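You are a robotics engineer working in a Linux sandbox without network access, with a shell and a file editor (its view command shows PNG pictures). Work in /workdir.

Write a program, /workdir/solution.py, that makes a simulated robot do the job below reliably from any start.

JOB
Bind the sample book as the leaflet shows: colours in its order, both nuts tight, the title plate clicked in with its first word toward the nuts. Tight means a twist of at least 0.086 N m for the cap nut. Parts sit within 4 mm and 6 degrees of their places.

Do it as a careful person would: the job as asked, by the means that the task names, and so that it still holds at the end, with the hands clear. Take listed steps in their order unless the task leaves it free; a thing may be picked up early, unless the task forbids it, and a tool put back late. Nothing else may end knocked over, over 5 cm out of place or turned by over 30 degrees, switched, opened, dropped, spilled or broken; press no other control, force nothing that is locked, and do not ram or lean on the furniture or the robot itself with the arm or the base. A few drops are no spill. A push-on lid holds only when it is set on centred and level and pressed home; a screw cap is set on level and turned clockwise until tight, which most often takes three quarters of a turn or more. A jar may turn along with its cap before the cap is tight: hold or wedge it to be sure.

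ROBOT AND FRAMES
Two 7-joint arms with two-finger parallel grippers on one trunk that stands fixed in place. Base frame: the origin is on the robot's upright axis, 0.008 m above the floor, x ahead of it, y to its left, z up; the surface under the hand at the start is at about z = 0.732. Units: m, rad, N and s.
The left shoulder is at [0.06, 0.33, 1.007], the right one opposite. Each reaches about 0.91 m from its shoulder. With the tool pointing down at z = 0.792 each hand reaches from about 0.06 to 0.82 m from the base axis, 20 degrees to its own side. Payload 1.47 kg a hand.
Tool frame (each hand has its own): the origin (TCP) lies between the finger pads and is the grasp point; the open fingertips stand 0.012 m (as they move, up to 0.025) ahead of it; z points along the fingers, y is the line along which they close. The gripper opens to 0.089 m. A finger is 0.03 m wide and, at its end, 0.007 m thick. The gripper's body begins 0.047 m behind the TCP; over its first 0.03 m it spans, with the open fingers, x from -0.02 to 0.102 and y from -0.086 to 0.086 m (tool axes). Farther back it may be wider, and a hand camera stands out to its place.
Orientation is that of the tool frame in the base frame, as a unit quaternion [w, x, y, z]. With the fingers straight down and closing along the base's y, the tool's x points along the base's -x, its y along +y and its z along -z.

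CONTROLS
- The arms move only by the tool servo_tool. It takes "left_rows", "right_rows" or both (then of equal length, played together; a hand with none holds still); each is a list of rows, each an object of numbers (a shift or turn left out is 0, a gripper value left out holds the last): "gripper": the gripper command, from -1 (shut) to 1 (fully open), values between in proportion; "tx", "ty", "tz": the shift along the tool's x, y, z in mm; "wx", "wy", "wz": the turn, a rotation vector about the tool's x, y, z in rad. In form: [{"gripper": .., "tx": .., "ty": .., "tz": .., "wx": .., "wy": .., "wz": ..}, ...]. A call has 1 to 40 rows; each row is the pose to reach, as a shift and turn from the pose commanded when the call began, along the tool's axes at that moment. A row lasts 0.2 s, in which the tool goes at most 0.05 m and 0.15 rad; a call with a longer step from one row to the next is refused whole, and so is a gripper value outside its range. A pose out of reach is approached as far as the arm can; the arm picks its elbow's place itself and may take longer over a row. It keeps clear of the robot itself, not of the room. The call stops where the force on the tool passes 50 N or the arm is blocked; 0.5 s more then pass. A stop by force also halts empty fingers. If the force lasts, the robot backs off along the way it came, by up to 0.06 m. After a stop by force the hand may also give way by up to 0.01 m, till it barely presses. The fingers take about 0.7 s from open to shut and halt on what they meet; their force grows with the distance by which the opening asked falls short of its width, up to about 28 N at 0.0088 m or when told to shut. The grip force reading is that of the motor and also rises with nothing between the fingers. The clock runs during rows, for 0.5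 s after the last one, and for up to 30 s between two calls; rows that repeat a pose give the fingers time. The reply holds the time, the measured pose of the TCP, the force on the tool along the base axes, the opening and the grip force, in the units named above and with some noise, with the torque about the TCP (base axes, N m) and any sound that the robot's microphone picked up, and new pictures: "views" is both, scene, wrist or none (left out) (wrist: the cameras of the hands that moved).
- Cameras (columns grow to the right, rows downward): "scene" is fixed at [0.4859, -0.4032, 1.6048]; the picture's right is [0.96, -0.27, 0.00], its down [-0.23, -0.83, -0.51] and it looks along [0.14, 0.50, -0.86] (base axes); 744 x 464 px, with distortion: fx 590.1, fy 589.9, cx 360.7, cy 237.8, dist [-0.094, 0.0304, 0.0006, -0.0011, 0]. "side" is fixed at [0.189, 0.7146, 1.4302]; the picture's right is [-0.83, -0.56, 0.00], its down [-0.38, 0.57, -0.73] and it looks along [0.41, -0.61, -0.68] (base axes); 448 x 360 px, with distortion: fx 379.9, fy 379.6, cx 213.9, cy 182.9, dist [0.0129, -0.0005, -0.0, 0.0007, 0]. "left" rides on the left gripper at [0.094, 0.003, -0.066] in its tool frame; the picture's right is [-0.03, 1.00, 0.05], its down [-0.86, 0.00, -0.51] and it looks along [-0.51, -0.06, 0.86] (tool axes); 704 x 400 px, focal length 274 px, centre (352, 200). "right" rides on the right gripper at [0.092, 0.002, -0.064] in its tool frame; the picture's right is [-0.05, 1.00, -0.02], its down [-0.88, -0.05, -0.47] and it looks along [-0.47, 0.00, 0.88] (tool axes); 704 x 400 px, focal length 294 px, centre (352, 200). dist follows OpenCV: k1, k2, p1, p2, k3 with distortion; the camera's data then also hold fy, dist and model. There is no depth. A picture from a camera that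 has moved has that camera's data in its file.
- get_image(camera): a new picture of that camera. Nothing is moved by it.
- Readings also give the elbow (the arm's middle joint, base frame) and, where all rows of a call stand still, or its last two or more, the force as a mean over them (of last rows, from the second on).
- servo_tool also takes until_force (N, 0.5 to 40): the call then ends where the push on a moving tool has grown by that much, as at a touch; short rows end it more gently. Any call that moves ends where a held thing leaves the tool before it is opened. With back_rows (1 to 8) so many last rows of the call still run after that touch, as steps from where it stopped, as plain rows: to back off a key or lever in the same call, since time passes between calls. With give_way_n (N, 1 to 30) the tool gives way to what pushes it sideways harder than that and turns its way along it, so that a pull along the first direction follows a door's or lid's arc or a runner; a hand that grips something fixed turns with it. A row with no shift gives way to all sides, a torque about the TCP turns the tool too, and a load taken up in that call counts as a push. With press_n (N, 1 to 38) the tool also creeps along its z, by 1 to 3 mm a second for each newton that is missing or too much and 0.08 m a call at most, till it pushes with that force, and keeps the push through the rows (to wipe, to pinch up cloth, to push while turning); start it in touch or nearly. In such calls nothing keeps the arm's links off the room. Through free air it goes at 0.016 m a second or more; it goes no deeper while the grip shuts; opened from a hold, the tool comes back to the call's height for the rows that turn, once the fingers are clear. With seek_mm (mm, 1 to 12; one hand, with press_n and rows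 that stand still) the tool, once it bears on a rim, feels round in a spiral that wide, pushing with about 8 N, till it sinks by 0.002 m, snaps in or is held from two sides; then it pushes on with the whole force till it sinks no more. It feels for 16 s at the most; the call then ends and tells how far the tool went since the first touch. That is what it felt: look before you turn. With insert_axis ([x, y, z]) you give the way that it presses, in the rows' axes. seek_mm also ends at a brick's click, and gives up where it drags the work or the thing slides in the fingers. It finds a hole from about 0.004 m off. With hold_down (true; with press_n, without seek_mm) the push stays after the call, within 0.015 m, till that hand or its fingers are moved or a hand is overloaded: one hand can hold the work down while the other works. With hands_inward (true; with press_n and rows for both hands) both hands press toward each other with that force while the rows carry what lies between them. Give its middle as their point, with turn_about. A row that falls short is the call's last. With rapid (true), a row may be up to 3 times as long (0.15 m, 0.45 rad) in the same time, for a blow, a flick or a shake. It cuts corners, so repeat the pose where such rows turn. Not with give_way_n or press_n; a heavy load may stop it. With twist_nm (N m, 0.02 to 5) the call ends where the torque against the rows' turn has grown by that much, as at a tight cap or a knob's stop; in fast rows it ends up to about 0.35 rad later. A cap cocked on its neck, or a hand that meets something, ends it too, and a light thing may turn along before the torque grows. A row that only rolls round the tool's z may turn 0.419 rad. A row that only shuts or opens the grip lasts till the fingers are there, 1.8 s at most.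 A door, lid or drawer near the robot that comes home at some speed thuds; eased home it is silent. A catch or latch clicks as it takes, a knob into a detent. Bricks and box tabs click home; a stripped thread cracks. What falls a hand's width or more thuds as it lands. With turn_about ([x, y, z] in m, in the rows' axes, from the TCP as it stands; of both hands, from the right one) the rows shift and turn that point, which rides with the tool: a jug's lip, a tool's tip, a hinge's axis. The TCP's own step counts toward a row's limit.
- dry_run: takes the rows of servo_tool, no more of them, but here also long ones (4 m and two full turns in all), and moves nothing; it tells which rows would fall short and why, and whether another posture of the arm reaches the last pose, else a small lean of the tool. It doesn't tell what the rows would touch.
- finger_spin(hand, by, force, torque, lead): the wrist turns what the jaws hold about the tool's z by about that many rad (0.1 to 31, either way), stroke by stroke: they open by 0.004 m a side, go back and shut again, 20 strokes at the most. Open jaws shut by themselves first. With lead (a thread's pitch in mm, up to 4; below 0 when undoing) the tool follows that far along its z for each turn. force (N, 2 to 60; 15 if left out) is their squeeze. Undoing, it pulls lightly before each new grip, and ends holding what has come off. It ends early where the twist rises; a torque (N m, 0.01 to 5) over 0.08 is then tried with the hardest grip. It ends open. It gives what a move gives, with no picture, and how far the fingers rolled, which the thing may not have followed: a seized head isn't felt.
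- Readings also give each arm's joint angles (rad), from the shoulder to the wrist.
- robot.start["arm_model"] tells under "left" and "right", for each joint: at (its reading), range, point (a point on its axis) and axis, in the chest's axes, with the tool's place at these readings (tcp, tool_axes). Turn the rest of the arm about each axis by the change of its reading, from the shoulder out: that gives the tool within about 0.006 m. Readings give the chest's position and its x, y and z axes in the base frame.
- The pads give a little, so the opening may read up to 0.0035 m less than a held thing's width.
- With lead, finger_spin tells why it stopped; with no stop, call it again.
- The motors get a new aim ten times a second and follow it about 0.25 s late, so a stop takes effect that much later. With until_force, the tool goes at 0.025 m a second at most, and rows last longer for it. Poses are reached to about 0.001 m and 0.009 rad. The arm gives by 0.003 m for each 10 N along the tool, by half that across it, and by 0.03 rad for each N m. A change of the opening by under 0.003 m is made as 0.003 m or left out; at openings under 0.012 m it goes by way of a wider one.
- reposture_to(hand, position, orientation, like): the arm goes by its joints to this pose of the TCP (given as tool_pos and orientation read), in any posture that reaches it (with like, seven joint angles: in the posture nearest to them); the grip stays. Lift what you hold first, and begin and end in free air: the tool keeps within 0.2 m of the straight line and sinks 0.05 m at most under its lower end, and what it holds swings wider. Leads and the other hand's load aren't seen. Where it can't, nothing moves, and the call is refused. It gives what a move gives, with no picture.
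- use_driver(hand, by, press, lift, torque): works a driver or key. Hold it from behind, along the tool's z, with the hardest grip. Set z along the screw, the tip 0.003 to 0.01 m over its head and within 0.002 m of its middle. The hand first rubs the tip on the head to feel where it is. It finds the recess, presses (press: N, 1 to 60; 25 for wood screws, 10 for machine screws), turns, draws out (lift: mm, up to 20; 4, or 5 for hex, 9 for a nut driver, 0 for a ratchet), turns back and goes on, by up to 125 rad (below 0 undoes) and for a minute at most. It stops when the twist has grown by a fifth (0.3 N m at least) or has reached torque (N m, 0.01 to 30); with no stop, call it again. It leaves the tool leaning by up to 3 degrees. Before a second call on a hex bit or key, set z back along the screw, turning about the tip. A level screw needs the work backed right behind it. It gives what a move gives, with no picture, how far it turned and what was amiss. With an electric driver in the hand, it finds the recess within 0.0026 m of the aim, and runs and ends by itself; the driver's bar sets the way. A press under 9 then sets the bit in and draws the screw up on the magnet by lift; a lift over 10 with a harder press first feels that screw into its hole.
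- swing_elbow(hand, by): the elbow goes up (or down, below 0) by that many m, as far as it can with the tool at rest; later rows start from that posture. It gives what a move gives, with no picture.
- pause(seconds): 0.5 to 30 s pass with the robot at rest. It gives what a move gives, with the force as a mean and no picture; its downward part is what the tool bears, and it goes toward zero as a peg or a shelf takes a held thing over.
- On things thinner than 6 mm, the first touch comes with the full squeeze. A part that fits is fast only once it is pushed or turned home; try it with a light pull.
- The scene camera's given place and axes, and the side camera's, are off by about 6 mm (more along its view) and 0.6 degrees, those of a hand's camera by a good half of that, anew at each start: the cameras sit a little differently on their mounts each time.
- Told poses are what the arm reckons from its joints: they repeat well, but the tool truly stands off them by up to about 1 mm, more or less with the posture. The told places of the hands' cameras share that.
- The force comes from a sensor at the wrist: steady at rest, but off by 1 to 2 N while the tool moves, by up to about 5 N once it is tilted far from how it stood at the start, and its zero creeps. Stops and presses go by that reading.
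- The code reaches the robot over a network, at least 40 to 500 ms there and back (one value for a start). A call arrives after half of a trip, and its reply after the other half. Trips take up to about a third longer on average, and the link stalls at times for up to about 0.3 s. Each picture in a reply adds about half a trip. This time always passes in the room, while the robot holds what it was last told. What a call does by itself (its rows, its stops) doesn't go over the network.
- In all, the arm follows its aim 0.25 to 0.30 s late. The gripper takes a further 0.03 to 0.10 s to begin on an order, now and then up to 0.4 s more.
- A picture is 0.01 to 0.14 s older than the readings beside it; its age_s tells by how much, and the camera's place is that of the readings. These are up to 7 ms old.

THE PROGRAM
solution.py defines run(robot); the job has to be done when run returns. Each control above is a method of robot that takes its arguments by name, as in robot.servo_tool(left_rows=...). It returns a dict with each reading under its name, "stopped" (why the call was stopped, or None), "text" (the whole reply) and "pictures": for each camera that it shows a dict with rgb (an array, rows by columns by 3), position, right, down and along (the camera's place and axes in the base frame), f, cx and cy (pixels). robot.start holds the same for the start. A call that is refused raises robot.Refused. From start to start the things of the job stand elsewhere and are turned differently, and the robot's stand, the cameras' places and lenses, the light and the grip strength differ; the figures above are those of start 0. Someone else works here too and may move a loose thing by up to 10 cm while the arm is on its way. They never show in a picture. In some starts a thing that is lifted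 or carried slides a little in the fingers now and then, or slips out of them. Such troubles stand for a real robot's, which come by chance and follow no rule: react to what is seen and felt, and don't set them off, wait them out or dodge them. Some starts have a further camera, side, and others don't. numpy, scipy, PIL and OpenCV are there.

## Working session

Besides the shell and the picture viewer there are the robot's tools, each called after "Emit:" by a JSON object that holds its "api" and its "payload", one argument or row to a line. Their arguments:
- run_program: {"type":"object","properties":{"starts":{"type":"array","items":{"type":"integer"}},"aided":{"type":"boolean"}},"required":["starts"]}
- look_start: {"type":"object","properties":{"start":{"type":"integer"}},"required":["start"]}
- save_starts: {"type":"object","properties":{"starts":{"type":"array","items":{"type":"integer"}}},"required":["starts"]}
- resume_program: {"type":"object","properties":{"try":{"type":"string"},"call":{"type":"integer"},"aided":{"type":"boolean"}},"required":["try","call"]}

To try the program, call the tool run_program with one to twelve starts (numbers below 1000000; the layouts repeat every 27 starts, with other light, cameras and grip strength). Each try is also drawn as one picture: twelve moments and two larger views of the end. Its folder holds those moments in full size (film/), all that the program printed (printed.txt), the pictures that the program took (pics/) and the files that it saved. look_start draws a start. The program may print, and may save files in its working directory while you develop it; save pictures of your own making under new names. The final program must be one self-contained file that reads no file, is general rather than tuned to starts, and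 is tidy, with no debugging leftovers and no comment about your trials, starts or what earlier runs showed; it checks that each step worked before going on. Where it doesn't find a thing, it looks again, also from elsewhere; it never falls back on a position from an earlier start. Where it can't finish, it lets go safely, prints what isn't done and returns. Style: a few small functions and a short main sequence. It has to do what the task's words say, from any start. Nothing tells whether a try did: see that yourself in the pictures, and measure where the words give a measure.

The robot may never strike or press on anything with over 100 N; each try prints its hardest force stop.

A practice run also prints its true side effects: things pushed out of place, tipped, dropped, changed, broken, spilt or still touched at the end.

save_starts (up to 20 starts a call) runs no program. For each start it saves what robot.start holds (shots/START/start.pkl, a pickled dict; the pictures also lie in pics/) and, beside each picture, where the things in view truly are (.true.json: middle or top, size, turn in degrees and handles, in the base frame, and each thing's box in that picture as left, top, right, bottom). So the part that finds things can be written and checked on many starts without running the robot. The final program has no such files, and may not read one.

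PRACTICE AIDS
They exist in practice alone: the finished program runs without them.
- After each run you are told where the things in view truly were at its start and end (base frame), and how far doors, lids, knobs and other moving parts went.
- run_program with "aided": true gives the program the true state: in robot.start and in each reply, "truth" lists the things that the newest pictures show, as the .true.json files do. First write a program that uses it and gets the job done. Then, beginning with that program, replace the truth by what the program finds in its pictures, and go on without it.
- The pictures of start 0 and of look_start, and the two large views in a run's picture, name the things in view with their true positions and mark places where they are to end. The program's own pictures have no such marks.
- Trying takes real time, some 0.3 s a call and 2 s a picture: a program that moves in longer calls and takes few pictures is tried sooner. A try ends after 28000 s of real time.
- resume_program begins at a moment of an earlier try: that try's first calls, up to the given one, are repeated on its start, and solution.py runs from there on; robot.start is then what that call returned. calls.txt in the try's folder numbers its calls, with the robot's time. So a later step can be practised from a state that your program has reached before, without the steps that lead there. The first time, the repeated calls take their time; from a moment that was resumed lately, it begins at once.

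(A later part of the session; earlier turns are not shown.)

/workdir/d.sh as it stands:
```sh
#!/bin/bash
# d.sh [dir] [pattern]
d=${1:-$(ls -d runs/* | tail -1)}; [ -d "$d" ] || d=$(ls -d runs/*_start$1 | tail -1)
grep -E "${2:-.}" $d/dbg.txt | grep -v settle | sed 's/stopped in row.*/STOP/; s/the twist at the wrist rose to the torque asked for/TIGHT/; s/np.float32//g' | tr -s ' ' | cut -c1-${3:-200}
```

```bash
cd /workdir && cat src/d_arm.py src/e_job.py
```

```text
# ---------------------------------------------------------------- arms

class Arm:
    """One arm with its gripper and camera."""

    def __init__(self, robot, side):
        self.robot, self.side, self.reply = robot, side, robot.start
        self.sign = 1 if side == "left" else -1
        self.shoulder = np.array([0.06, 0.33 * self.sign])
        self.camera_error = np.eye(4)
        self.table = NOMINAL_TABLE  # its height as this arm reckons it
        self.held = None  # the part in the fingers, placed in the hand's frame
        self.source = None  # the pose in which the hand took it
        self.loose = []  # the parts last seen on this arm's side
        self.pull = None  # where and by how much its board has to be pushed back
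        self.aim = self.pose

    @property
    def pose(self):
        tool = frame(*self.reply[self.side + "_tool_pos"])
        tool[:3, :3] = Rotation.from_quat(np.roll(self.reply[self.side + "_orientation"], -1)).as_matrix()
        return tool @ TURNED_OVER

    @property
    def opening(self):
        return self.reply[self.side + "_width"]

    @property
    def gripping(self):
        return self.reply[self.side + "_finger_force"] > 1.0 and self.opening > 0.004

    def look(self):
        return View(self.robot.get_image(camera=self.side)["pictures"][self.side], self)

    def clear(self, pose=None):
        """The pose, by default the present one, raised to where the hand is clear of everything."""
        pose = self.aim if pose is None else pose
        return raised(pose, max(self.table + TRAVEL - pose[2, 3], 0))

    def wrist(self, pose):
        """About how far the wrist is turned from its middle at this pose."""
        x, y = self.shoulder - pose[:2, 3]
        return wrapped(coordinates(pose)[3] - np.arctan2(y, x))

    def way(self, start, goal, step):
        """Poses from start to goal that turn the way round which the wrist allows."""
        a, b = coordinates(start), coordinates(goal)
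        turn = self.wrist(goal) - self.wrist(start)
        b[3] = a[3] + turn + wrapped(b[3] - a[3] - turn)
        count = int(max(norm((b - a)[:3]) / step, np.abs(b - a)[3:].sum() / 0.145)) + 1
        return [frame(*c) for c in np.linspace(a, b, count + 1)[1:]]

    def servo(self, poses, opening=None, patience=6, **options):
        """Plays the poses as rows; tells whether they ran without a stop."""
        for first in range(0, len(poses), 40):
            chunk, rows = poses[first:first + 40], []
            for pose in chunk:
                step = TURNED_OVER @ inv(self.aim) @ pose @ TURNED_OVER
                values = np.r_[step[:3, 3] / MM, Rotation.from_matrix(step[:3, :3]).as_rotvec()]
                rows.append(dict(zip(("tx", "ty", "tz", "wx", "wy", "wz"), values.tolist())))
            if opening is not None:
                rows[0]["gripper"] = float(np.clip(2 * opening / FULL_OPENING - 1, -1, 1))
            self.reply = self.robot.servo_tool(**{self.side + "_rows": rows}, **options)
            if self.reply["stopped"]:
                self.aim = self.pose
                only_eased = "left the tool" in self.reply["stopped"] and self.gripping
                reached = first + np.argmin([norm(pose - self.aim) for pose in chunk])
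                return only_eased and patience > 0 and self.servo(poses[reached:], opening, patience - 1, **options)
            self.aim = chunk[-1]
        return True

    def move(self, *goals, opening=None):
        """Goes through free air by way of the goals; slowly with a nut, which would roll far if it fell at speed."""
        poses, step = [self.aim], 0.015 if self.held and self.held.kind == "nut" else 0.04
        for goal in goals:
            poses += self.way(poses[-1], goal, step)
        ran = self.servo(poses[1:] + poses[-1:] * 2, opening)
        miss = coordinates(inv(goals[-1]) @ self.pose)
        if norm(miss[:3]) > 0.0018 or norm(miss[3:]) > 0.015:
            self.aim = self.pose
        if not ran or norm(miss[:3]) > 0.012 or norm(miss[3:]) > 0.06:
            raise Trouble(f"the {self.side} arm fell short ({self.reply['stopped'] or 'out of reach'})")

    def feel(self, goal, force, step=0.002):
        """Goes toward the goal till it touches; tells how far short of it the hand stays."""
        self.servo(self.way(self.aim, goal, step), until_force=force)
        return norm(self.pose[:3, 3] - goal[:3, 3])

    def settle(self, goal):
        """Comes down to the goal again and again, each time aiming off by what the joints' friction cost."""
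        aim = goal
        for _ in range(4):
            self.move(frame(0.003, 0.003, 0.008) @ aim @ frame(yaw=0.02), raised(aim, 0.003), aim)
            miss = coordinates(inv(self.pose) @ goal)
            print('   settle', np.round(miss * 1000, 1), file=DBG)
            if norm(miss[:2]) < 0.35 * MM and abs(miss[3]) < 0.004:
                return
            aim = aim @ frame(*0.8 * miss[:4])

    def set_fingers(self, opening):
        self.servo([self.aim] * 2, opening)

    def reposture(self, pose, like):
        turn = np.roll(Rotation.from_matrix((pose @ TURNED_OVER)[:3, :3]).as_quat(), 1)
        self.reply = self.robot.reposture_to(hand=self.side, position=pose[:3, 3].tolist(),
                                             orientation=turn.tolist(), like=like)
        self.aim = pose


# ---------------------------------------------------------------- finding things

@dataclass
class Bench:
    """The two arms, and what is known of the things in front of them."""
    left: Arm
    right: Arm
    unit: float = MM
    book: Part = None
    printed: np.ndarray = None  # the leaves' colours as the leaflet shows them
    cloths: np.ndarray = None  # the real leaves' colours in that order
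    retrying: bool = False  # whether the present step has gone wrong before


def lookouts(arm):
    """The poses from which an arm's camera covers its side of the table, the likeliest first."""
    ys, z = ((0.4, 0.29, 0.18, 0.07, -0.04), 0.96) if arm.side == "left" else ((-0.27, -0.18, -0.09, 0.0), 0.92)
    return [[frame(x, y, z + higher, arm.sign * QUARTER) for y in ys]
            for x, higher in ((0.6, 0.0), (0.5, 0.0), (0.56, 0.04))]


def rest(arm):
    pose = frame(0.55, 0.3 * arm.sign, 0.92, arm.sign * QUARTER)
    if not np.allclose(arm.aim, pose):
        arm.move(arm.clear(), pose)


def sightings(view, kind, height, unit, enough=SURE):
    """The parts in a view that are of this kind or look much like it."""
    if kind in ("leaf", "front cover"):
        return flat_parts(view, [Part(name, frame(z=height), unit) for name in ("leaf", "front cover")], enough)
    if kind in ("spacer", "brass strip"):
        return [replace(part, kind="brass strip", pose=raised(part.pose, -MM)) if brassy(part.colour) else part
                for part in flat_parts(view, [Part("spacer", frame(z=height), unit)], enough)]
    return (likely_nuts if kind == "nut" else title_plates)(view, height, unit)


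def loose_parts(bench, view, kind, height):
    return [part for part in sightings(view, kind, height, bench.unit) if bench.book.gap(part.middle) > 0]


def matches(bench, part, kind, number):
    """Whether the part is of this kind and, if a leaf, of the colour with this number."""
    right_colour = part.kind != "leaf" or norm(tint(bench.cloths) - tint(part.colour), axis=1).argmin() == number
    return part.kind == kind and right_colour


def survey(bench, arm, kind, poses):
    """Looks from the poses and notes each loose part once."""
    parts = []
    for pose in poses:
        arm.move(arm.clear(), pose, opening=FULL_OPENING)
        parts += loose_parts(bench, arm.look(), kind, arm.table + 0.01)
    arm.loose = []
    for part in sorted(parts, key=lambda part: (part.kind != "brass strip", -part.quality)):
        if all(norm((part.middle - other.middle)[:2]) > 0.015 for other in arm.loose):
            arm.loose.append(part)
    print('survey', arm.side, [(p.kind[:2], round(p.quality, 2)) for p in arm.loose], file=DBG)


def take_stock(bench, arm, kinds):
    for poses in lookouts(arm):
        survey(bench, arm, kinds[0], poses)
        if sorted(part.kind for part in arm.loose) == sorted(kinds):
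            return
    raise Trouble(f"not all parts on the {arm.side} are to be seen")


def read_leaflet(arm):
    """The leaves' colours in the order of the leaflet's steps."""
    for x, y in ((0.65, 0.08), (0.6, -0.02), (0.6, 0.2)):
        arm.reposture(frame(x, y, 1.06, pitch=-0.73), LOOKING_AHEAD)
        arm.set_fingers(0.0)
        view = arm.look()
        leaflet = find_leaflet(view, arm.table)
        print('leaflet', round(leaflet.quality, 2), file=DBG)
        if leaflet.quality > 0.65:
            arm.reposture(lookouts(arm)[0][0], ELBOW_UP)
            return leaflet_colours(view, leaflet)
    raise Trouble("the leaflet is not to be seen")


def match_colours(printed, parts):
    """The real leaves' colours, put in the order of the printed ones."""
    cloths = np.array([part.colour for part in parts if part.kind == "leaf"])
    balanced = cloths / cloths.mean(0) * printed.mean(0)
    return cloths[linear_sum_assignment(((tint(printed)[:, None] - tint(balanced)) ** 2).sum(2))[1]]


def back_covers(arm, book):
    """Searches round the place where the book was, and yields what looks like it."""
    for x, y in ((0, 0), (0.06, 0.06), (0, -0.06)):
        arm.move(arm.clear(), frame(*book.middle[:2] + (x, y + 0.03 * arm.sign), arm.table + 0.21, arm.sign * QUARTER))
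        yield from flat_parts(arm.look(), [book], 0.5)


def find_back_cover(arm):
    for poses in lookouts(arm):
        for pose in poses[2:] + [poses[-1] @ frame(pitch=0.25)] + poses[:2]:
            arm.move(pose, opening=FULL_OPENING)
            view = arm.look()
            for unit in (1.0 * MM, 1.04 * MM, 0.96 * MM):
                models = [Part(kind, frame(z=arm.table), unit) for kind in ("back cover", "front cover", "leaf")]
                for part in flat_parts(view, models):
                    if part.kind == "back cover":
                        return part
    raise Trouble("the back cover is not to be seen")


def calibrate(arm, cover):
    """Touches the back cover and views it from three sides: that gives its size and the camera's true place."""
    x, y = arm.shoulder - cover.middle[:2]
    above, views = frame(*cover.middle[:2], arm.table, np.arctan2(y, x)), []
    for turn, aside, height in ((-1.4, 0, 0.1), (0, -0.08, 0.115), (0, 0, 0.19), (0, 0.08, 0.115), (1.4, 0, 0.1)):
        arm.move(above @ frame(0, aside, height, turn * arm.sign), opening=FULL_OPENING)
        views.append(arm.look())
    seen = flat_parts(views[2], [cover])
    if not seen:
        raise Trouble("the back cover is not where it was")
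    cover = min(seen, key=lambda part: norm(part.middle - cover.middle))
    touch = raised(handy(arm, cover.pose @ frame(0.055)), arm.table - cover.pose[2, 3] + fingertip(0.0))
    arm.move(raised(touch, 0.085), opening=0.0)
    arm.move(raised(touch, 0.025))
    if arm.feel(raised(touch, -0.02), 2.0, step=0.0012) < 0.002:
        raise Trouble("no back cover is to be felt")
    arm.table = arm.pose[2, 3] - fingertip(0.0) - cover.height * cover.unit
    arm.move(arm.clear())
    middle = views[2].point(views[2].pixels(cover.middle), arm.table)
    cover.unit *= (views[2].pose[2, 3] - arm.table) / (views[2].pose[2, 3] - cover.pose[2, 3])
    cover.pose = frame(*(middle - cover.middle)) @ cover.pose
    for reach in (10, 5, 2):
        cover = fit(views, cover, (5 * MM, 5 * MM, 0, 0.05, 0, 0), reach, calibrating=True)
    print('calib', arm.side, round(arm.table, 4), np.round(coordinates(arm.camera_error) * 1000, 1), round(cover.unit * 1000, 4), round(cover.quality, 2), np.round(cover.middle, 4), file=DBG)
    if cover.quality < SURE:
        raise Trouble(f"the {arm.side} camera's views of the back cover disagree")
    return cover


def inspect_flat(bench, arm, guess):
    """What lies where a flat part is thought to be."""
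    arm.move(arm.clear(), arm.clear(grip_on(arm, guess)), opening=opening_for(guess) + 0.03 * (guess.kind == "title plate"))
    parts = loose_parts(bench, arm.look(), guess.kind, guess.pose[2, 3])
    return [part for part in parts if norm((part.middle - guess.middle)[:2]) < 0.03]


def close_up(arm, nut, aside):
    pose = frame(*nut.middle[:2], arm.table + 0.085, -QUARTER) @ frame(0.06, aside, pitch=0.15)
    arm.move(arm.clear(), arm.clear(pose), pose, opening=FULL_OPENING)
    return arm.look()


def inspect_nut(bench, arm, guess):
    """What stands or lies where a nut is thought to be."""
    views = [close_up(arm, guess, -0.03)]
    near = [nut for nut in loose_parts(bench, views[0], "nut", arm.table + 0.01) if norm(nut.middle - guess.middle) < 0.025]
    if not near:
        return []
    guess = best(near)
    views.append(close_up(arm, guess, 0.03))
    middles = [views[0].point(views[0].pixels(guess.middle), arm.table + height) for height in (0.007, 0.015)]
    for attitudes, enough in ((ON_ITS_HEAD, 0.8), (STANDING, 0.9), (ON_ITS_SIDE, 0.48)):
        nut = nut_at(views, middles, bench.unit, attitudes)
        nut = best([nut, fit(views, nut, (MM, MM, MM, 0, 0, 0), reach=1.5)])
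        print('  nut', len(attitudes), np.round(nut.middle - [0, 0, arm.table], 4), np.round(nut.pose[:3, 2], 2), round(nut.quality, 2), file=DBG)
        if nut.quality > enough:
            return [nut]
    return []


def find(bench, arm, kind, number=None):
    """Looks closely at a loose part: where it was last seen, and else all over the table."""
    def wanted(part):
        return matches(bench, part, kind, number) and norm(part.middle[:2] - arm.shoulder) < UPRIGHT_REACH + 0.02

    for poses in [None] + lookouts(arm):
        if poses:
            survey(bench, arm, kind, poses)
        for guess in filter(wanted, arm.loose):
            arm.loose = [part for part in arm.loose if part is not guess]
            for part in filter(wanted, (inspect_nut if kind == "nut" else inspect_flat)(bench, arm, guess)):
                print('found', kind, number, np.round(part.middle, 4), round(np.degrees(coordinates(part.pose)[3]), 1), round(part.quality, 2), file=DBG)
                return part
    raise Trouble(f"no {kind} is to be seen")


# ---------------------------------------------------------------- handling

def grip_width(part):
    return 2 * part.unit * (POSTS[1] + POST_RADIUS if part.kind == "back cover" else SLABS[part.kind][2])


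def opening_for(part):
    return grip_width(part) + 0.0075


def grip_on(arm, part):
    """The place of the fingertips on a part's underside, turned as suits the wrist."""
    if part.kind in ("leaf", "front cover"):
        return unrolled(part.pose @ frame(42 * part.unit))
    return handy(arm, unrolled(part.pose))


def handy(arm, pose):
    """The pose or its half turn, whichever suits the wrist better."""
    return min(pose, pose @ frame(yaw=np.pi), key=lambda pose: abs(arm.wrist(pose) + arm.sign * 0.9))


def straddle(arm, part, tips):
    """Lowers the open fingertips to this place, or as near as they get; tells whether they then flank the part."""
    width, opening = grip_width(part), opening_for(part)
    goal = tips @ frame(z=fingertip(width))
    arm.move(arm.clear(), arm.clear(goal), raised(goal, 0.03), raised(goal, 0.015), opening=opening)
    if arm.servo(arm.way(arm.aim, goal, 0.003), until_force=2.5):
        return True
    reached = arm.pose[2, 3] - fingertip(opening)
    arm.move(raised(arm.pose, fingertip(width - 0.002) - fingertip(opening) + 0.6 * MM))
    return reached < max(part.middle[2], tips[2, 3]) + 0.0015


def grasp(arm, part, *places, squeezes=(0.009,)):
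    """Takes the part with the fingertips at the first of these places that has room, and lifts it."""
    width = grip_width(part)
    if not any(straddle(arm, part, tips) for tips in places):
        raise Trouble(f"the fingers met something beside the {part.kind}")
    for squeeze in squeezes:
        arm.set_fingers(width - squeeze)
    for _ in range(2):
        if not arm.gripping:
            arm.set_fingers(width - squeezes[-1])
    print('  grasp', np.round(coordinates(inv(arm.pose) @ part.pose) * 1000, 1), round(arm.opening - width, 4), arm.reply[arm.side + '_finger_force'], arm.reply[arm.side + '_force'], file=DBG)
    x, _, z, yaw, pitch, roll = coordinates(inv(arm.pose) @ part.pose)
    arm.held, arm.source = replace(part, pose=frame(x, 0, z, QUARTER * round(yaw / QUARTER), pitch, roll)), arm.aim
    if not arm.gripping or arm.opening > width + 0.0035:
        raise Trouble(f"the fingers did not close on the {part.kind}")
    arm.move(raised(arm.aim, 0.01), raised(arm.aim, 0.06))


def pinch(arm, part, depth=0.0035):
    """Takes a flat part by its edges, a little farther along if something is in the way."""
    grasp(arm, part, *[grip_on(arm, part) @ frame(x, 0, -depth) for x in (0.0, 0.012, -0.012)])


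def release(arm):
    """Opens the fingers a little and draws the hand up."""
    arm.set_fingers(opening_for(arm.held) + 0.0015)
    arm.held = None
    arm.move(raised(arm.aim, 0.01), arm.clear())


def set_down(arm, pose):
    """Lowers the hand to this pose, or till what it holds bears, and lets go."""
    if norm((arm.aim - pose)[:3, 3]) > 0.005:
        arm.move(arm.clear(), arm.clear(pose), raised(pose, 0.025))
        arm.feel(raised(pose, -MM), 2.5, 0.004)
    release(arm)


def clutter(view, pose, xs, ys):
    """The share of a level patch that is hidden or shows edges."""
    points = grid(pose, np.arange(*xs, MM), np.arange(*ys, MM))
    return np.mean((np.abs(edge_field(view, points)) > 0.5) | ~view.shows(points))


def bare_place(arm, x, y):
    """A place on the table near this one, with room for a cover that points to the arm's side."""
    arm.move(arm.clear(), frame(x + 0.05, y + 0.02 * arm.sign, 0.98, arm.sign * QUARTER), opening=FULL_OPENING)
    view = arm.look()
    places = [frame(x + ahead, y + aside, arm.table, arm.sign * QUARTER)
              for ahead in (0.0, -0.02, 0.03, 0.06) for aside in (0.0, -0.03, 0.03)]
    return min(places, key=lambda pose: round(clutter(view, pose, (-0.025, 0.13), (-0.045, 0.045)), 2))


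def lay_aside(arm, part, **grip):
    """Lays a flat part on bare table."""
    laid = replace(part, pose=bare_place(arm, 0.42, 0.2 * arm.sign))
    pinch(arm, part, **grip)
    set_down(arm, raised(grip_on(arm, laid), fingertip(grip_width(part))))
    arm.loose.insert(0, laid)


def find_level(bench, arm, kind, number=None):
    """Finds a flat part; one that lies aslant is first laid on bare table."""
    part = find(bench, arm, kind, number)
    if part.pose[2, 2] > np.cos(0.08):
        return part
    lay_aside(arm, part)
    return find(bench, arm, kind, number)


def bring_back_cover(arm, cover):
    """Carries the back cover by its posts to bare table where both hands work well."""
    place = bare_place(arm, 0.39, -0.02)
    arm.move(arm.clear(handy(arm, cover.pose @ frame(0.05))))
    cover = fit([arm.look()], cover, ON_THE_TABLE)
    if cover.quality < SURE:
        raise Trouble("the back cover is not where it was")
    inward = arm.shoulder - cover.pose[:2, 3]
    lean = 0.3 * inward @ cover.pose[:2, 0] if norm(inward) > UPRIGHT_REACH - 0.01 else 0.0
    grasp(arm, cover, handy(arm, cover.pose @ frame(z=0.0043 + 0.015 * abs(lean), pitch=lean)), squeezes=(0.004, 0.008, 0.008))
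    goal = place @ inv(arm.held.pose)
    arm.move(raised(goal, 0.06), raised(goal, 0.02))
    arm.feel(goal, 2.5, 0.004)
    release(arm)
    return locate_book(arm, replace(cover, pose=place))[0]


def drag(arm, place, shift):
    """Slides a board along x by pressing the shut fingers on it; tells how far it went."""
    touch = raised(place, fingertip(0.0))
    arm.move(arm.clear(), arm.clear(touch), opening=0.0)
    arm.move(raised(touch, 0.028))
    if not 0.003 < arm.feel(touch, 3.0) < 0.014:
        raise Trouble("the fingers did not come down on bare board")
    start = arm.pose
    arm.servo([start] * 4 + arm.way(start, frame(shift) @ start, 0.006), press_n=12.0)
    print('drag', shift, np.round(coordinates(inv(start) @ arm.pose) * 1000, 1), arm.reply[arm.side + '_force'], arm.reply['stopped'], file=DBG)
    arm.aim = arm.pose
    went = arm.pose[0, 3] - start[0, 3]
    arm.servo(arm.way(arm.aim, frame(-0.003 * np.sign(shift), 0, 0.005) @ arm.aim, 0.002) + [raised(arm.aim, 0.04)] * 2)
    print('drag', np.round(coordinates(inv(arm.aim) @ arm.pose) * 1000, 1), arm.reply[arm.side + '_force'], arm.reply['stopped'], file=DBG)
    arm.aim = arm.pose
    arm.move(arm.clear())
    return went


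def pull_board(arm):
    """Draws an arm's board nearer if parts on it lie out of reach."""
    middles = np.array([part.middle[:2] for part in arm.loose])
    x, y = (middles - arm.shoulder).T
    excess = np.max(x - np.sqrt(UPRIGHT_REACH ** 2 - y ** 2))
    if excess < 0.005:
        return
    spots = grid(frame(*middles.mean(0), arm.table), np.arange(-0.04, 0.01, MM), np.arange(-0.02, 0.02, MM)).reshape(-1, 3)
    footprint = grid(np.eye(4), np.linspace(-0.01, 0.01, 5), np.linspace(-0.015, 0.015, 7)).reshape(-1, 3)
    room = np.min([part.gap(spots[:, None] + footprint) for part in arm.loose], (0, 2))
    place = frame(*spots[room.argmax()], arm.sign * QUARTER)
    print('room', room.max(), file=DBG)
    went = drag(arm, place, -excess - 0.01)
    arm.pull = frame(went) @ place, -went
    arm.loose = [replace(part, pose=frame(went) @ part.pose) for part in arm.loose]


def return_board(bench, arm):
    if arm.pull:
        drag(arm, *arm.pull)


def sight_book(book, views):
    """The book as it lies in these views, or None if it is not about where it was."""
    book = replace(book, pose=raised(book.pose, views[0].arm.table - book.pose[2, 3]))
    book = refit(views, book, ON_THE_TABLE, SURE, [frame(x * MM, y * MM) for x in (-5, 0, 5) for y in (-5, 0, 5)])
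    print('  book', len(views), np.round(coordinates(book.pose)[:4] * 1000, 1), round(book.quality, 2), file=DBG)
    return book if book.quality > 0.55 else None


def views_from_both_sides(arm, pose):
    """Two views of a place on the book; the one from the robot's side keeps well within the table's edge."""
    views = []
    for aside in (-0.07, 0.045):
        arm.move(arm.clear(), arm.clear(pose @ frame(0, aside * arm.sign)))
        views.append(arm.look())
    return views


def facing_posts(arm):
    """The place on the book over which an arm's camera has the posts before it."""
    return frame(0.04) if arm.side == "left" else frame(-0.04, yaw=np.pi)


def locate_book(arm, book):
    """Views the book's posts from both sides, after a search if it has moved; gives the book and the views."""
    for place in chain([book], back_covers(arm, book)):
        views = views_from_both_sides(arm, place.pose @ facing_posts(arm))
        found = sight_book(place, views)
        if found:
            return found, views
    raise Trouble("the book is not to be seen")


def view_book(bench, arm):
    bench.book, views = locate_book(arm, bench.book)
    return views


def glance_at_book(bench, arm):
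    """A view of the book from its far side; only if that shows it shifted is it located anew."""
    arm.move(arm.clear(), arm.clear(bench.book.pose @ frame(0, -0.07) @ facing_posts(arm)))
    view = arm.look()
    book = sight_book(bench.book, [view])
    in_place = book and norm((book.pose - bench.book.pose)[:3, 3]) < 1.3 * MM
    return view if in_place else view_book(bench, arm)[-1]


def check_hold(arm, view):
    """Sees just how the part sits in the fingers; tells how far it has shifted."""
    part = arm.held
    if not arm.gripping:
        raise Trouble(f"the {part.kind} has slipped out of the fingers")
    pivot = inv(part.pose) @ frame(z=part.pose[2, 3])
    slips = [pivot @ frame(x * MM, pitch=pitch) @ inv(pivot) for x in range(-8, 9, 4) for pitch in (-0.12, 0, 0.12)]
    spread, slips = (NUT_IN_THE_FINGERS, [frame(z=-0.003)]) if part.kind == "nut" else (IN_THE_FINGERS, slips)
    arm.held = refit([view.within(view.hand)], part, spread, 0.6, slips)
    print('  held', np.round(coordinates(arm.held.pose) * 1000, 1), round(arm.held.quality, 2), file=DBG)
    if arm.held.quality < 0.25 or arm.held.pose[2, 2] < np.cos(0.15):
        raise Trouble(f"the {part.kind} has turned in the fingers")
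    return norm((arm.held.pose - part.pose)[:3, 3])


def on_both_posts(arm):
    """Whether the part sits in the fingers as before, with a brass post showing in each of its holes."""
    view = arm.look()
    shifted, part = check_hold(arm, view), arm.held
    holes = [patch(view.within(view.hand), part, (-1, 0, 1), (y - 1, y, y + 1), part.height + 1) for y in POSTS]
    return shifted < 0.003 and all(any(map(brassy, hole.reshape(-1, 3))) for hole in holes)


def line_up(arm, pose):
    """Brings the part in the fingers to this pose, and again if it is then seen to have shifted."""
    for _ in range(3):
        arm.settle(pose @ inv(arm.held.pose))
        if check_hold(arm, arm.look()) < 0.8 * MM:
            return


def slip_on(arm, depth):
    """Lowers a hole over a post's tip, circling a little if it catches."""
    goal = raised(arm.aim, -depth)
    if arm.servo(arm.way(arm.aim, goal, 0.0015), until_force=1.5):
        return True
    print('  caught', round((arm.pose - goal)[2, 3] * 1000, 1), file=DBG)
    circles = [frame(0.0013 * np.cos(k * np.pi / 4), 0.0013 * np.sin(k * np.pi / 4), -k * MM / 8) @ arm.aim for k in range(25)]
    return arm.servo(circles + arm.way(raised(arm.aim, -0.003), goal, MM), until_force=7.0)


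def thread(bench, arm, kind, number):
    """Fetches a part and lowers it over both posts onto the book."""
    view_book(bench, arm)
    part = find_level(bench, arm, kind, number)
    if arm is bench.right:
        part.pose = grip_on(arm, part) @ frame(yaw=np.pi)
    pinch(arm, part)
    check_hold(arm, glance_at_book(bench, arm))
    book = bench.book
    line_up(arm, raised(book.pose, POST_TOP * book.unit + 0.003))
    if not (slip_on(arm, 0.011) and on_both_posts(arm)):
        raise Trouble(f"the {kind} did not go over the posts")
    drop = (arm.pose @ arm.held.pose - book.top)[2, 3] - 0.0035
    short = arm.feel(raised(arm.aim, -max(drop, 0)), 4.0, 0.004)
    print('  thread', kind, round(short, 4), arm.reply[arm.side + '_force'], arm.reply['time_s'], file=DBG)
    if short > 0.004:
        raise Trouble(f"the {kind} sticks on the posts")
    release(arm)


def fallen_part(bench, arm, kind, number):
    """The part if it lies on the book, right beside it or across the tips of the posts; else None."""
    book, length = bench.book, SLABS[kind][1]
    over = book.pose @ frame(0.6 * length * MM, 0, 0.13 + 0.65 * length * MM)
    arm.move(arm.clear(), handy(arm, over), opening=FULL_OPENING)
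    view = arm.look()
    slope = np.arcsin((POST_TOP - book.height) / length) if length > POST_TOP else 0.0
    parts = [replace(part, pose=plane @ part.pose)
             for plane in (book.top, book.pose @ frame(z=POST_TOP * book.unit, pitch=slope))
             for part in sightings(view.within(plane), kind, 0.0, book.unit, 0.62)]
    print('  fallen', [(p.kind, np.round(coordinates(inv(book.top) @ p.pose) * 1000).tolist(), round(p.quality, 2)) for p in parts if book.gap(p.middle) < 0.04], file=DBG)
    parts = [part for part in parts if matches(bench, part, kind, number) and book.gap(part.middle) < 0.04]
    return best(parts) if parts else None


def threaded_by_itself(bench, arm, kind, number):
    """Whether a lost part has slid down the posts; if it lies on the book in any other way, it is laid aside."""
    part = fallen_part(bench, arm, kind, number)
    if not part or norm((part.pose - bench.book.top)[:3, 3]) > 0.008:
        if part and part.quality > SURE:
            lay_aside(arm, part, depth=0.5 * MM)
        return False
    views = view_book(bench, arm)
    higher = fit(views, bench.book.topped(kind), ON_THE_TABLE).quality > bench.book.quality + 0.03
    return higher or kind != "spacer"  # from above, a leaf's bare hinge looks much like a spacer


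def add_layer(bench, arm, kind, number=None):
    if not (bench.retrying and threaded_by_itself(bench, arm, kind, number)):
        thread(bench, arm, kind, number)
    book = bench.book.topped(kind)
    bench.book = sight_book(book, [arm.look()]) or locate_book(arm, book)[0]
```

```bash
cd /workdir && cat src/f_nuts.py src/g_main.py
```

```text
# ---------------------------------------------------------------- nuts

def nut_grips(arm, nut):
    """The middle of a nut, turned several ways: first so that the fingers have room and can tip it toward standing."""
    view = close_up(arm, nut, 0.0)

    def cost(pose):
        crowding = max(clutter(view, pose, (-0.017, 0.017), ys) for ys in ((-0.021, -0.011), (0.011, 0.021)))
        return 3 * crowding + norm(pose[:3, 0] + nut.pose[:3, 2]) + 0.01 * abs(arm.wrist(pose) - 1)

    poses = [frame(*nut.middle, yaw) for yaw in np.radians(np.arange(0, 360, 10))]
    first = min((pose for pose in poses if -2.6 < arm.wrist(pose) < 2.9), key=cost)
    return [first] + [handy(arm, first @ frame(yaw=turn)) for turn in (0.6, -0.6, -1.2, 1.2)]


def tip_over(arm, nut):
    """Takes a nut, and sets it down on bare table turned nearly a quarter about the fingers' closing line."""
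    spot, tips = bare_place(arm, 0.42, -0.2) @ frame(yaw=0.7), frame(-0.007, 0, -0.004)
    grasp(arm, nut, *[grip @ frame(pitch=-0.15) @ tips for grip in nut_grips(arm, nut)])
    arm.move(arm.clear(), arm.clear(spot))
    set_down(arm, spot @ frame(z=0.008, pitch=1.1) @ tips @ frame(z=fingertip(grip_width(nut))))
    arm.loose = [replace(nut, pose=spot)]


def fetch_nut(bench, arm):
    """Takes a nut, open end down; one that lies otherwise is stood up first."""
    for _ in range(6):
        nut = find(bench, arm, "nut")
        if nut.pose[2, 2] > 0.7:
            grasp(arm, nut, *[raised(grip, -0.004) for grip in nut_grips(arm, nut)])
            arm.held.pose = frame(*arm.held.pose[:3, 3])
            return
        tip_over(arm, nut)
    raise Trouble("a nut will not stand")


def hold_book(bench):
    """Bears down on the book's free end with the left hand, which leans away from the posts."""
    arm, book = bench.left, bench.book
    spot = book.top @ frame(106 * book.unit, 0, 0.003, QUARTER, 0, 0.95) @ frame(z=fingertip(0.0))
    arm.move(arm.clear(), arm.clear(spot), opening=0.0)
    arm.move(raised(spot, 0.02))
    if arm.feel(raised(spot, -0.01), 2.0) < 0.002:
        raise Trouble("the left hand did not come down on the book")
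    arm.move(raised(arm.aim, -0.0025))
    rep(arm, 'hold')


def on_post(book, y, z):
    """A place on a post, turned so that the wrist has most of its clockwise travel before it."""
    return frame(*apply(book.pose, np.multiply((0, y, z), book.unit)), -1.0)


def spin(arm, angle):
    """Turns the nut between the fingers on, by this angle at most; tells whether it is tight."""
    arm.reply = arm.robot.finger_spin(hand=arm.side, by=angle, lead=float(np.copysign(THREAD_PITCH, angle)), torque=TIGHT)
    arm.aim = arm.pose
    rep(arm, 'spin %s' % arm.reply['fingers rolled'])
    return "torque asked" in (arm.reply["stopped"] or "")


def start_nut(arm, tip):
    """Sets the nut on a post's tip and gives it a good half turn; if that doesn't catch, it is turned back."""
    line_up(arm, raised(tip, 0.003))
    slip_on(arm, 0.005)
    arm.feel(raised(arm.aim, -0.005), 2.0)
    rep(arm, 'on')
    arm.servo([arm.aim @ frame(yaw=-0.2 * k) for k in range(1, 19)], press_n=3.0)
    arm.aim = arm.pose
    print('  sunk', (tip - arm.pose @ arm.held.pose)[:3, 3], file=DBG)
    if not (arm.gripping and 0.002 < (tip - arm.pose @ arm.held.pose)[2, 3] < 0.008):
        arm.servo([arm.aim @ frame(z=k * MM / 10, yaw=0.2 * k) for k in range(1, 24)])
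        raise Trouble("the nut did not start on its post")


def screw_on(bench, arm):
    """Fetches a nut by the shortest way, starts it on the next post and runs it down."""
    view_book(bench, arm)
    fetch_nut(bench, arm)
    glance_at_book(bench, arm)
    hold_book(bench)
    check_hold(arm, glance_at_book(bench, arm))
    start_nut(arm, on_post(bench.book, POSTS[bench.book.nuts], POST_TOP))
    if spin(arm, 8.0):
        spin(arm, -arm.reply["fingers rolled"] - 8)
        raise Trouble("the nut jammed on its thread")
    arm.held = None
    bench.book.nuts += 1
    any(spin(arm, 25.0) for _ in range(4))


def tighten(bench, arm):
    """Goes over the nuts in turn till neither yields any more: each eases as the other is drawn up."""
    view_book(bench, arm)
    hold_book(bench)
    firm = 0
    for y in POSTS * 3:
        view_book(bench, arm)
        grip = raised(on_post(bench.book, y, bench.book.height + 3.5), fingertip(0.015))
        arm.move(arm.clear(grip), opening=0.024)
        arm.settle(raised(grip, 0.012))
        if arm.feel(raised(arm.aim, -0.012), 3.0, 0.003) > 0.004:
            raise Trouble("the fingers did not get round the nut")
        firm = firm + 1 if spin(arm, 25.0) and arm.reply["fingers rolled"] < 0.3 else 0
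        if firm == 2:
            return
    raise Trouble("the nuts do not stay tight")


# ---------------------------------------------------------------- title plate

def view_title(bench, arm):
    return views_from_both_sides(arm, bench.book.pose @ frame(0.045, yaw=np.pi))


def title_seat(book, views):
    """The title plate's place: the floor of its frame on the front cover, which the tight nuts cant a little."""
    level = book.pose @ frame(*np.multiply((FRAME_MIDDLE, 0, book.height - SLABS["brass strip"][3]), book.unit))
    poses = [level @ frame(z=0.06 * cant, pitch=-cant) for cant in (0, 0.025, 0.05, 0.075)]
    seat = best(fit(views, Part("title frame", pose, book.unit), (MM, MM, MM, 0.02, 0.02, 0.005), 2) for pose in poses)
    print('  seat', np.round(coordinates(inv(level) @ seat.pose) * 1000, 1), round(seat.quality, 2), file=DBG)
    return seat.pose if seat.quality > 0.9 else poses[2]


def title_on_book(views, seat, unit):
    """The title plate if it lies on the front cover, else None."""
    guesses = [seat @ frame(x * MM, 0, TITLE_UNPRESSED) for x in (-3, 0, 3)]
    for view in views:
        for plate in title_plates(view, seat[2, 3], unit):
            place = frame(*view.point(view.pixels(plate.middle), guesses[1][2, 3]), coordinates(plate.pose)[3])
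            x, y, _, yaw, _, _ = coordinates(inv(seat) @ place)
            guesses += [seat @ frame(x, y, TITLE_UNPRESSED, yaw)] * bool(abs(x) < 0.05 and abs(y) < 0.025)
    plates = [fit(views, Part("title plate", pose, unit), (2 * MM, MM, MM, 0.03, 0.02, 0.02)) for pose in guesses]
    plates = [turned for plate in plates if plate.quality > 0.7 for turned in reading_along_x(views[0], plate)]
    return best(plates) if plates else None


def lay_title(bench, arm):
    """Lays the title plate on its frame, first word toward the nuts; gives its place there."""
    view_book(bench, arm)
    views = view_title(bench, arm)
    book, seat = bench.book, title_seat(bench.book, views)
    pinch(arm, title_on_book(views, seat, bench.unit) or find_level(bench, arm, "title plate"), depth=0.002)
    check_hold(arm, glance_at_book(bench, arm))
    seat = bench.book.pose @ inv(book.pose) @ seat
    line_up(arm, seat @ frame(z=0.008))
    arm.feel(raised(arm.aim, -0.008), 2.0, MM)
    release(arm)
    return seat


def press_title(arm, plate, seat, force):
    """Slides the plate over its seat with the fingertips, and presses it down; tells whether it snapped."""
    x, y, _, yaw, _, _ = coordinates(inv(seat) @ plate.pose)
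    middle = handy(arm, seat) @ frame(z=TITLE_UNPRESSED + plate.height * plate.unit + fingertip(0.0))
    touch = seat @ frame(x, y, 0, yaw) @ inv(seat) @ middle
    arm.move(arm.clear(touch), opening=0.0)
    arm.move(touch @ frame(z=0.008))
    arm.feel(touch @ frame(z=-0.015), 2.5, MM)
    arm.move(arm.aim @ inv(touch) @ middle)
    arm.feel(arm.aim @ frame(z=-0.025), force, MM)
    rep(arm, 'press %s' % arm.reply.get('heard'))
    snapped = "snap" in arm.reply.get("heard", "")
    arm.move(middle @ frame(z=0.02), arm.clear())
    return snapped


def click_in_title(bench, arm):
    seat = lay_title(bench, arm)
    for force in (28.0, 35.0, 40.0):
        plate = title_on_book(view_title(bench, arm), seat, bench.unit)
        if not plate:
            raise Trouble("the title plate is not on the book")
        x, y, z, yaw, _, _ = coordinates(inv(seat) @ plate.pose)
        print('  laid', np.round(coordinates(inv(seat) @ plate.pose) * 1000, 1), round(plate.quality, 2), file=DBG)
        if np.hypot(x, y) > 0.006 or abs(yaw) > 0.1:
            raise Trouble("the title plate lies askew")
        if press_title(arm, plate, seat, force):
            plate = title_on_book(view_title(bench, arm), seat, bench.unit); print('  laid', plate and np.round(coordinates(inv(seat) @ plate.pose) * 1000, 1), plate and round(plate.quality, 2), file=DBG)
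            return
    raise Trouble("the title plate did not snap in")


# ---------------------------------------------------------------- the job

def study_leaflet(bench, arm):
    bench.right.reposture(frame(0.58, -0.3, 0.97, -QUARTER), ELBOW_UP)
    bench.printed = read_leaflet(arm)


def lay_out_back_cover(bench, arm):
    bench.book = bring_back_cover(arm, calibrate(arm, find_back_cover(arm)))
    bench.unit, bench.right.table = bench.book.unit, arm.table


def gather_leaves(bench, arm):
    take_stock(bench, arm, ["leaf"] * LEAF_COUNT + ["front cover"])
    bench.cloths = match_colours(bench.printed, arm.loose)
    pull_board(arm)


def gather_spacers(bench, arm):
    bench.book = calibrate(arm, bench.book)
    take_stock(bench, arm, ["spacer"] * LEAF_COUNT + ["brass strip"])
    pull_board(arm)


def withdraw(arm):
    """Puts back whatever the hand still holds, and takes it clear."""
    for _ in range(3):
        try:
            if arm.held and arm.gripping:
                set_down(arm, arm.source)
            arm.held = None
            return rest(arm)
        except (Trouble, arm.robot.Refused) as trouble:
            print(f"withdrawing: {trouble}")


def attempt(bench, name, step, arm, *details):
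    """Tries a step a few times; tells whether it worked."""
    for turn in range(4):
        bench.retrying = turn > 0
        print('==', name, arm.reply['time_s'], len(arm.robot.log), file=DBG)
        try:
            step(bench, arm, *details)
            return True
        except (Trouble, arm.robot.Refused) as trouble:
            print(f"{name}: {trouble}")
            print(f"!! {name}: {trouble}", len(arm.robot.log), file=DBG)
        finally:
            withdraw(bench.right)
            withdraw(bench.left)
    return False


def plan(left, right):
    steps = [("reading the leaflet", study_leaflet, left), ("back cover", lay_out_back_cover, left),
             ("finding the leaves", gather_leaves, left), ("finding the spacers", gather_spacers, right)]
    for number in range(LEAF_COUNT):
        steps += [(f"leaf {number + 1}", add_layer, left, "leaf", number), (f"spacer {number + 1}", add_layer, right, "spacer")]
    return steps + [("front cover", add_layer, left, "front cover"), ("brass strip", add_layer, right, "brass strip"),
                    ("pushing back the leaves' board", return_board, left), ("pushing back the spacers' board", return_board, right),
                    ("first nut", screw_on, right), ("second nut", screw_on, right), ("tightening the nuts", tighten, right),
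                    ("title plate", click_in_title, right)]


def run(robot):
    bench = Bench(Arm(robot, "left"), Arm(robot, "right"))
    steps = plan(bench.left, bench.right)
    while steps and attempt(bench, *steps[0]):
        steps.pop(0)
    undone = [name for name, step, *details in steps if not (step is return_board and attempt(bench, name, step, *details))]
    print("Not done: " + ", ".join(undone) if undone else "The book is bound.")
```

```bash
cd /workdir && ls runs | tail -8 && for s in 3 26 13; do echo "== $s"; ./d.sh runs/049_start$s "DROP|fallen|!!" 200; done; cat dv.py; cat devtail.py
```

```text
048_start2
048_start3
048_start6
048_start8
049_start13
049_start26
049_start3
049_start6
== 3
DROP leaf 4 [0.391 0.024 0.804 1.571] [('green sam', 0.391, 0.031, 0.759, 90)] 109
!! leaf 1: dropped 109
 fallen [('leaf', [-1.0, -0.0, 40.0, -2.0, 338.0, -17.0], (0.93))]
DROP leaf 3 [0.394 0.028 0.806 1.549] [('blue samp', 0.393, 0.037, 0.746, 88), ('green sam', 0.393, 0.038, 0.737, 89), ('orange sa', 0.394, 0.039, 0.774, 89), ('purple sa', 0.393, 0.038, 0.756, 89), (
!! leaf 6: dropped 379
 fallen [('leaf', [2.0, -1.0, 24.0, 7.0, 207.0, -6.0], (0.94)), ('leaf', [2.0, -1.0, 26.0, 7.0, 220.0, 1.0], (0.94))]
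DROP front cover 17 [0.501 0.082 0.846 1.956] [('back cove', 0.394, 0.04, 0.757, 88)] 500
!! front cover: dropped 500
 fallen [('leaf', [0.0, 0.0, -5.0, -3.0, -0.0, 0.0], (0.76)), ('leaf', [-1.0, 1.0, 11.0, -19.0, 135.0, -3.0], (0.67))]
!! front cover: the left arm fell short (STOP
 fallen [('leaf', [0.0, 0.0, -4.0, -10.0, -0.0, 0.0], (0.79)), ('leaf', [-1.0, -1.0, 13.0, 3.0, 135.0, 0.0], (0.64))]
!! front cover: the left arm fell short (out of reach) 545
 fallen [('leaf', [1.0, 5.0, -6.0, -16.0, -0.0, 0.0], (0.78))]
!! front cover: the left arm fell short (out of reach) 565
== 26
DROP leaf 5 [0.389 0.021 0.811 1.58 ] [('green sam', 0.39, 0.029, 0.764, 90)] 95
!! leaf 1: dropped 95
 fallen [('leaf', [-1.0, 0.0, 33.0, 1.0, 287.0, -22.0], (0.89))]
!! leaf 1: the fingers met something beside the leaf 123
 fallen []
DROP leaf 21 [0.461 0.028 0.854 1.58 ] [('blue samp', 0.39, 0.037, 0.754, 91), ('green sam', 0.391, 0.037, 0.745, 91), ('orange sa', 0.469, 0.045, 0.741, 95), ('purple sa', 0.391, 0.037, 0.763, 91), (
!! leaf 6: dropped 392
 fallen [('leaf', [-0.0, 0.0, -5.0, 6.0, -0.0, 0.0], (0.73))]
DROP front cover 24 [0.461 0.029 0.854 1.577] [('back cove', 0.391, 0.039, 0.764, 91), ('front cov', 0.463, 0.046, 0.741, 97)] 516
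!! front cover: dropped 516
 fallen [('leaf', [-1.0, 0.0, -5.0, 4.0, -0.0, 0.0], (0.75)), ('leaf', [-1.0, 0.0, 7.0, 3.0, 135.0, 0.0], (0.73))]
DROP brass strip 7 [ 0.462 -0.051 0.854 -1.561] [] 565
!! brass strip: dropped 565
 fallen []
!! brass strip: the fingers met something beside the brass strip 591
 fallen []
!! brass strip: the fingers met something beside the brass strip 617
 fallen []
!! brass strip: the fingers met something beside the brass strip 643
== 13
DROP leaf 2 [0.39 0.02 0.821 1.576] [('green sam', 0.389, 0.028, 0.775, 91)] 104
!! leaf 1: dropped 104
 fallen [('leaf', [-1.0, 0.0, 36.0, 29.0, 313.0, 88.0], (0.9))]
DROP leaf 1 [0.388 0.025 0.821 1.571] [('blue samp', 0.388, 0.035, 0.764, 90), ('green sam', 0.388, 0.034, 0.755, 90), ('orange sa', 0.419, 0.034, 0.782, 92), ('purple sa', 0.388, 0.034, 0.773, 90), (
!! leaf 6: dropped 365
 fallen [('leaf', [-1.0, -32.0, 9.0, 25.0, 100.0, 407.0], (0.94)), ('leaf', [-1.0, -32.0, 9.0, 25.0, 103.0, 409.0], (0.95))]
!! leaf 6: the fingers did not close on the leaf 376
 fallen [('leaf', [-3.0, -32.0, 8.0, -134.0, 160.0, 392.0], (0.94)), ('leaf', [-4.0, -32.0, 9.0, -134.0, 167.0, 398.0], (0.95))]
!! leaf 6: the fingers did not close on the leaf 386
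 fallen [('leaf', [-1.0, -4.0, -6.0, -0.0, -0.0, 0.0], (0.64)), ('leaf', [-5.0, -36.0, 3.0, -221.0, 204.0, 345.0], (0.9)), ('leaf', [-5.0, -35.0, 6.0, -221.0, 217.0, 357.0], (0.92))]
!! leaf 6: the fingers met something beside the leaf 400
# python dv.py RUN : the pictures around each induced drop
from off import *
ims=[]
for d in sorted(glob.glob(f'runs/{int(sys.argv[1]):03d}_*')):
    L=log(d); D=[int(l.split()[-1]) for l in open(d+'/dbg.txt') if l.startswith('DROP')]
    for i in D[-int(sys.argv[2]) if len(sys.argv)>2 else 0:]:
        P=[(j,p) for j in range(i,len(L)) for p in L[j][2].get('pictures',{}).values()][:int(sys.argv[3]) if len(sys.argv)>3 else 2]
        for j,p in P:
            im=np.array(Image.open(p['file']).convert('RGB'))[:,100:604].copy(); cv2.putText(im,d.split('start')[1]+' #%d'%j,(5,20),0,0.7,(255,0,0),2); ims.append(cv2.resize(im,None,fx=.7,fy=.7,interpolation=cv2.INTER_AREA))
save('a',tile(ims,4))

import pickle, traceback, io
DBG=io.StringIO(); np.set_printoptions(suppress=True,linewidth=200)
def rep(a,t=''): print(t,np.round(coordinates(a.pose)*1000,1).tolist(),a.reply[a.side+'_force'],a.reply[a.side+'_wrist_torque'][2],a.opening,a.reply[a.side+'_finger_force'],(a.reply['stopped'] or '')[:170],file=DBG)
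class Rec:
    def __init__(s,r): s._r=r; s.start=r.start; s.Refused=r.Refused; s.log=[('start',{},s.slim(r.start))]
    def slim(s,o): return {k:({c:{a:b for a,b in p.items() if a!='rgb'} for c,p in v.items()} if k=='pictures' else v) for k,v in o.items()}
    def __getattr__(s,n):
        def f(**k):
            try: o=getattr(s._r,n)(**k)
            except s._r.Refused as e: s.log.append((n,k,{'refused':str(e)})); raise
            s.log.append((n,k,s.slim(o))); return o
        return f
_run=run
def run(robot):
    r=Rec(robot)
    try: _run(r)
    except Exception as e: print(repr(e)[:200],[(f.name,f.lineno) for f in traceback.extract_tb(e.__traceback__)][1:])
    finally: open('dbg.txt','w').write(DBG.getvalue()); pickle.dump(r.log,open('log.pkl','wb'))
```

```bash
cd /workdir && ./d.sh runs/049_start3 "." 220 | tail -42; echo; ./d.sh runs/049_start26 "." 200 | tail -22; python dv.py 49 1 4
```

```text
== spacer 7 769.6 461
 book 2 [ 391.7 -14.7 730.8 1539.4] 0.89
found spacer None [ 0.6696 -0.2166 0.7477] 107.6 0.95
 grasp [ 0.1 0. -18.7 -3138.3 -1.2 -1.6] -0.0002 22.6 [0.0, 0.5, -0.3]
 book 1 [ 391.5 -14.6 730.8 1537.4] 0.88
 held [ 1. -0.1 -19.2 -3136.9 -6.6 4.9] 0.76
 held [ 0.8 0.3 -19. -3139.2 -8.3 2.9] 0.83
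 caught 6.8
 held [ 0.9 -0. -19.1 -3139.4 -7. 3.4] 0.69
 thread spacer 0.0008 [0.2, 0.6, -0.4] 841.5
 book 1 [ 391.9 -13.8 730.8 1542.4] 0.88
== front cover 806.4 486
 book 2 [ 392.5 -13.3 731.1 1537.1] 0.86
found front cover None [0.7457 0.4519 0.7492] -87.8 0.96
 grasp [-42.3 -0.5 -19.4 3.9 -5.8 5.5] 0.0009 23.3 [1.4, -0.5, 1.9]
DROP front cover 17 [0.501 0.082 0.846 1.956] [('back cove', 0.394, 0.04, 0.757, 88)] 500
!! front cover: dropped 500
== front cover 876.1 501
 fallen [('leaf', [0.0, 0.0, -5.0, -3.0, -0.0, 0.0], (0.76)), ('leaf', [-1.0, 1.0, 11.0, -19.0, 135.0, -3.0], (0.67))]
 book 2 [ 392.8 -13.5 731.1 1535.8] 0.84
survey left [('fr', (0.96))]
found front cover None [0.5398 0.1565 0.7314] 140.5 0.96
 grasp [-43. 0.8 -22. -2.9 8.9 1. ] 0.0006 23.0 [0.9, -0.6, 0.7]
!! front cover: the left arm fell short (STOP
== front cover 935.9 526
 fallen [('leaf', [0.0, 0.0, -4.0, -10.0, -0.0, 0.0], (0.79)), ('leaf', [-1.0, -1.0, 13.0, 3.0, 135.0, 0.0], (0.64))]
 book 2 [ 392.6 -13.3 731.1 1536.2] 0.86
survey left [('fr', (0.95))]
found front cover None [0.4564 0.0334 0.7313] 85.6 0.96
!! front cover: the left arm fell short (out of reach) 545
== front cover 986.6 546
 fallen [('leaf', [1.0, 5.0, -6.0, -16.0, -0.0, 0.0], (0.78))]
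 book 2 [ 387.7 -12.6 731.1 1507.3] 0.85
survey left [('fr', (0.95))]
found front cover None [0.4565 0.0333 0.7313] 85.6 0.96
!! front cover: the left arm fell short (out of reach) 565
== pushing back the leaves' board 1038.1 567
drag 0.022500000000000075 [ 0.9 -23.4 -0.4 1.4 0. -2.8] [-4.3, -0.3, 13.3] None
drag [-0.7 1.1 -7.5 -1.4 0. -0. ] [0.8, -0.4, 0.7] None
== pushing back the spacers' board 847.5 574
drag 0.07379999999999998 [-1.4 75.1 -0.2 0. 2.8 5.7] [-4.9, 0.0, 12.2] None
drag [ 1.9 -1.4 -9.8 0. -2.8 -8.5] [0.0, 0.5, 0.0] None

DROP brass strip 7 [ 0.462 -0.051 0.854 -1.561] [] 565
!! brass strip: dropped 565
== brass strip 1080.1 566
 fallen []
 book 2 [ 391.3 -12. 739.3 1581.1] 0.87
survey right [('br', (0.94))]
found brass strip None [ 0.483 -0.06 0.7377] 84.0 0.99
!! brass strip: the fingers met something beside the brass strip 591
== brass strip 1132.3 592
 fallen []
 book 2 [ 391.1 -12. 739.3 1579.3] 0.87
survey right [('br', (0.96))]
found brass strip None [ 0.4829 -0.0596 0.7381] 84.3 0.99
!! brass strip: the fingers met something beside the brass strip 617
== brass strip 1184.4 618
 fallen []
 book 2 [ 391.3 -11.9 739.3 1580.1] 0.87
survey right [('br', (0.97))]
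found brass strip None [ 0.4829 -0.0597 0.738 ] 83.9 0.99
!! brass strip: the fingers met something beside the brass strip 643
== pushing back the leaves' board 1055.2 644
== pushing back the spacers' board 1236.6 644
```

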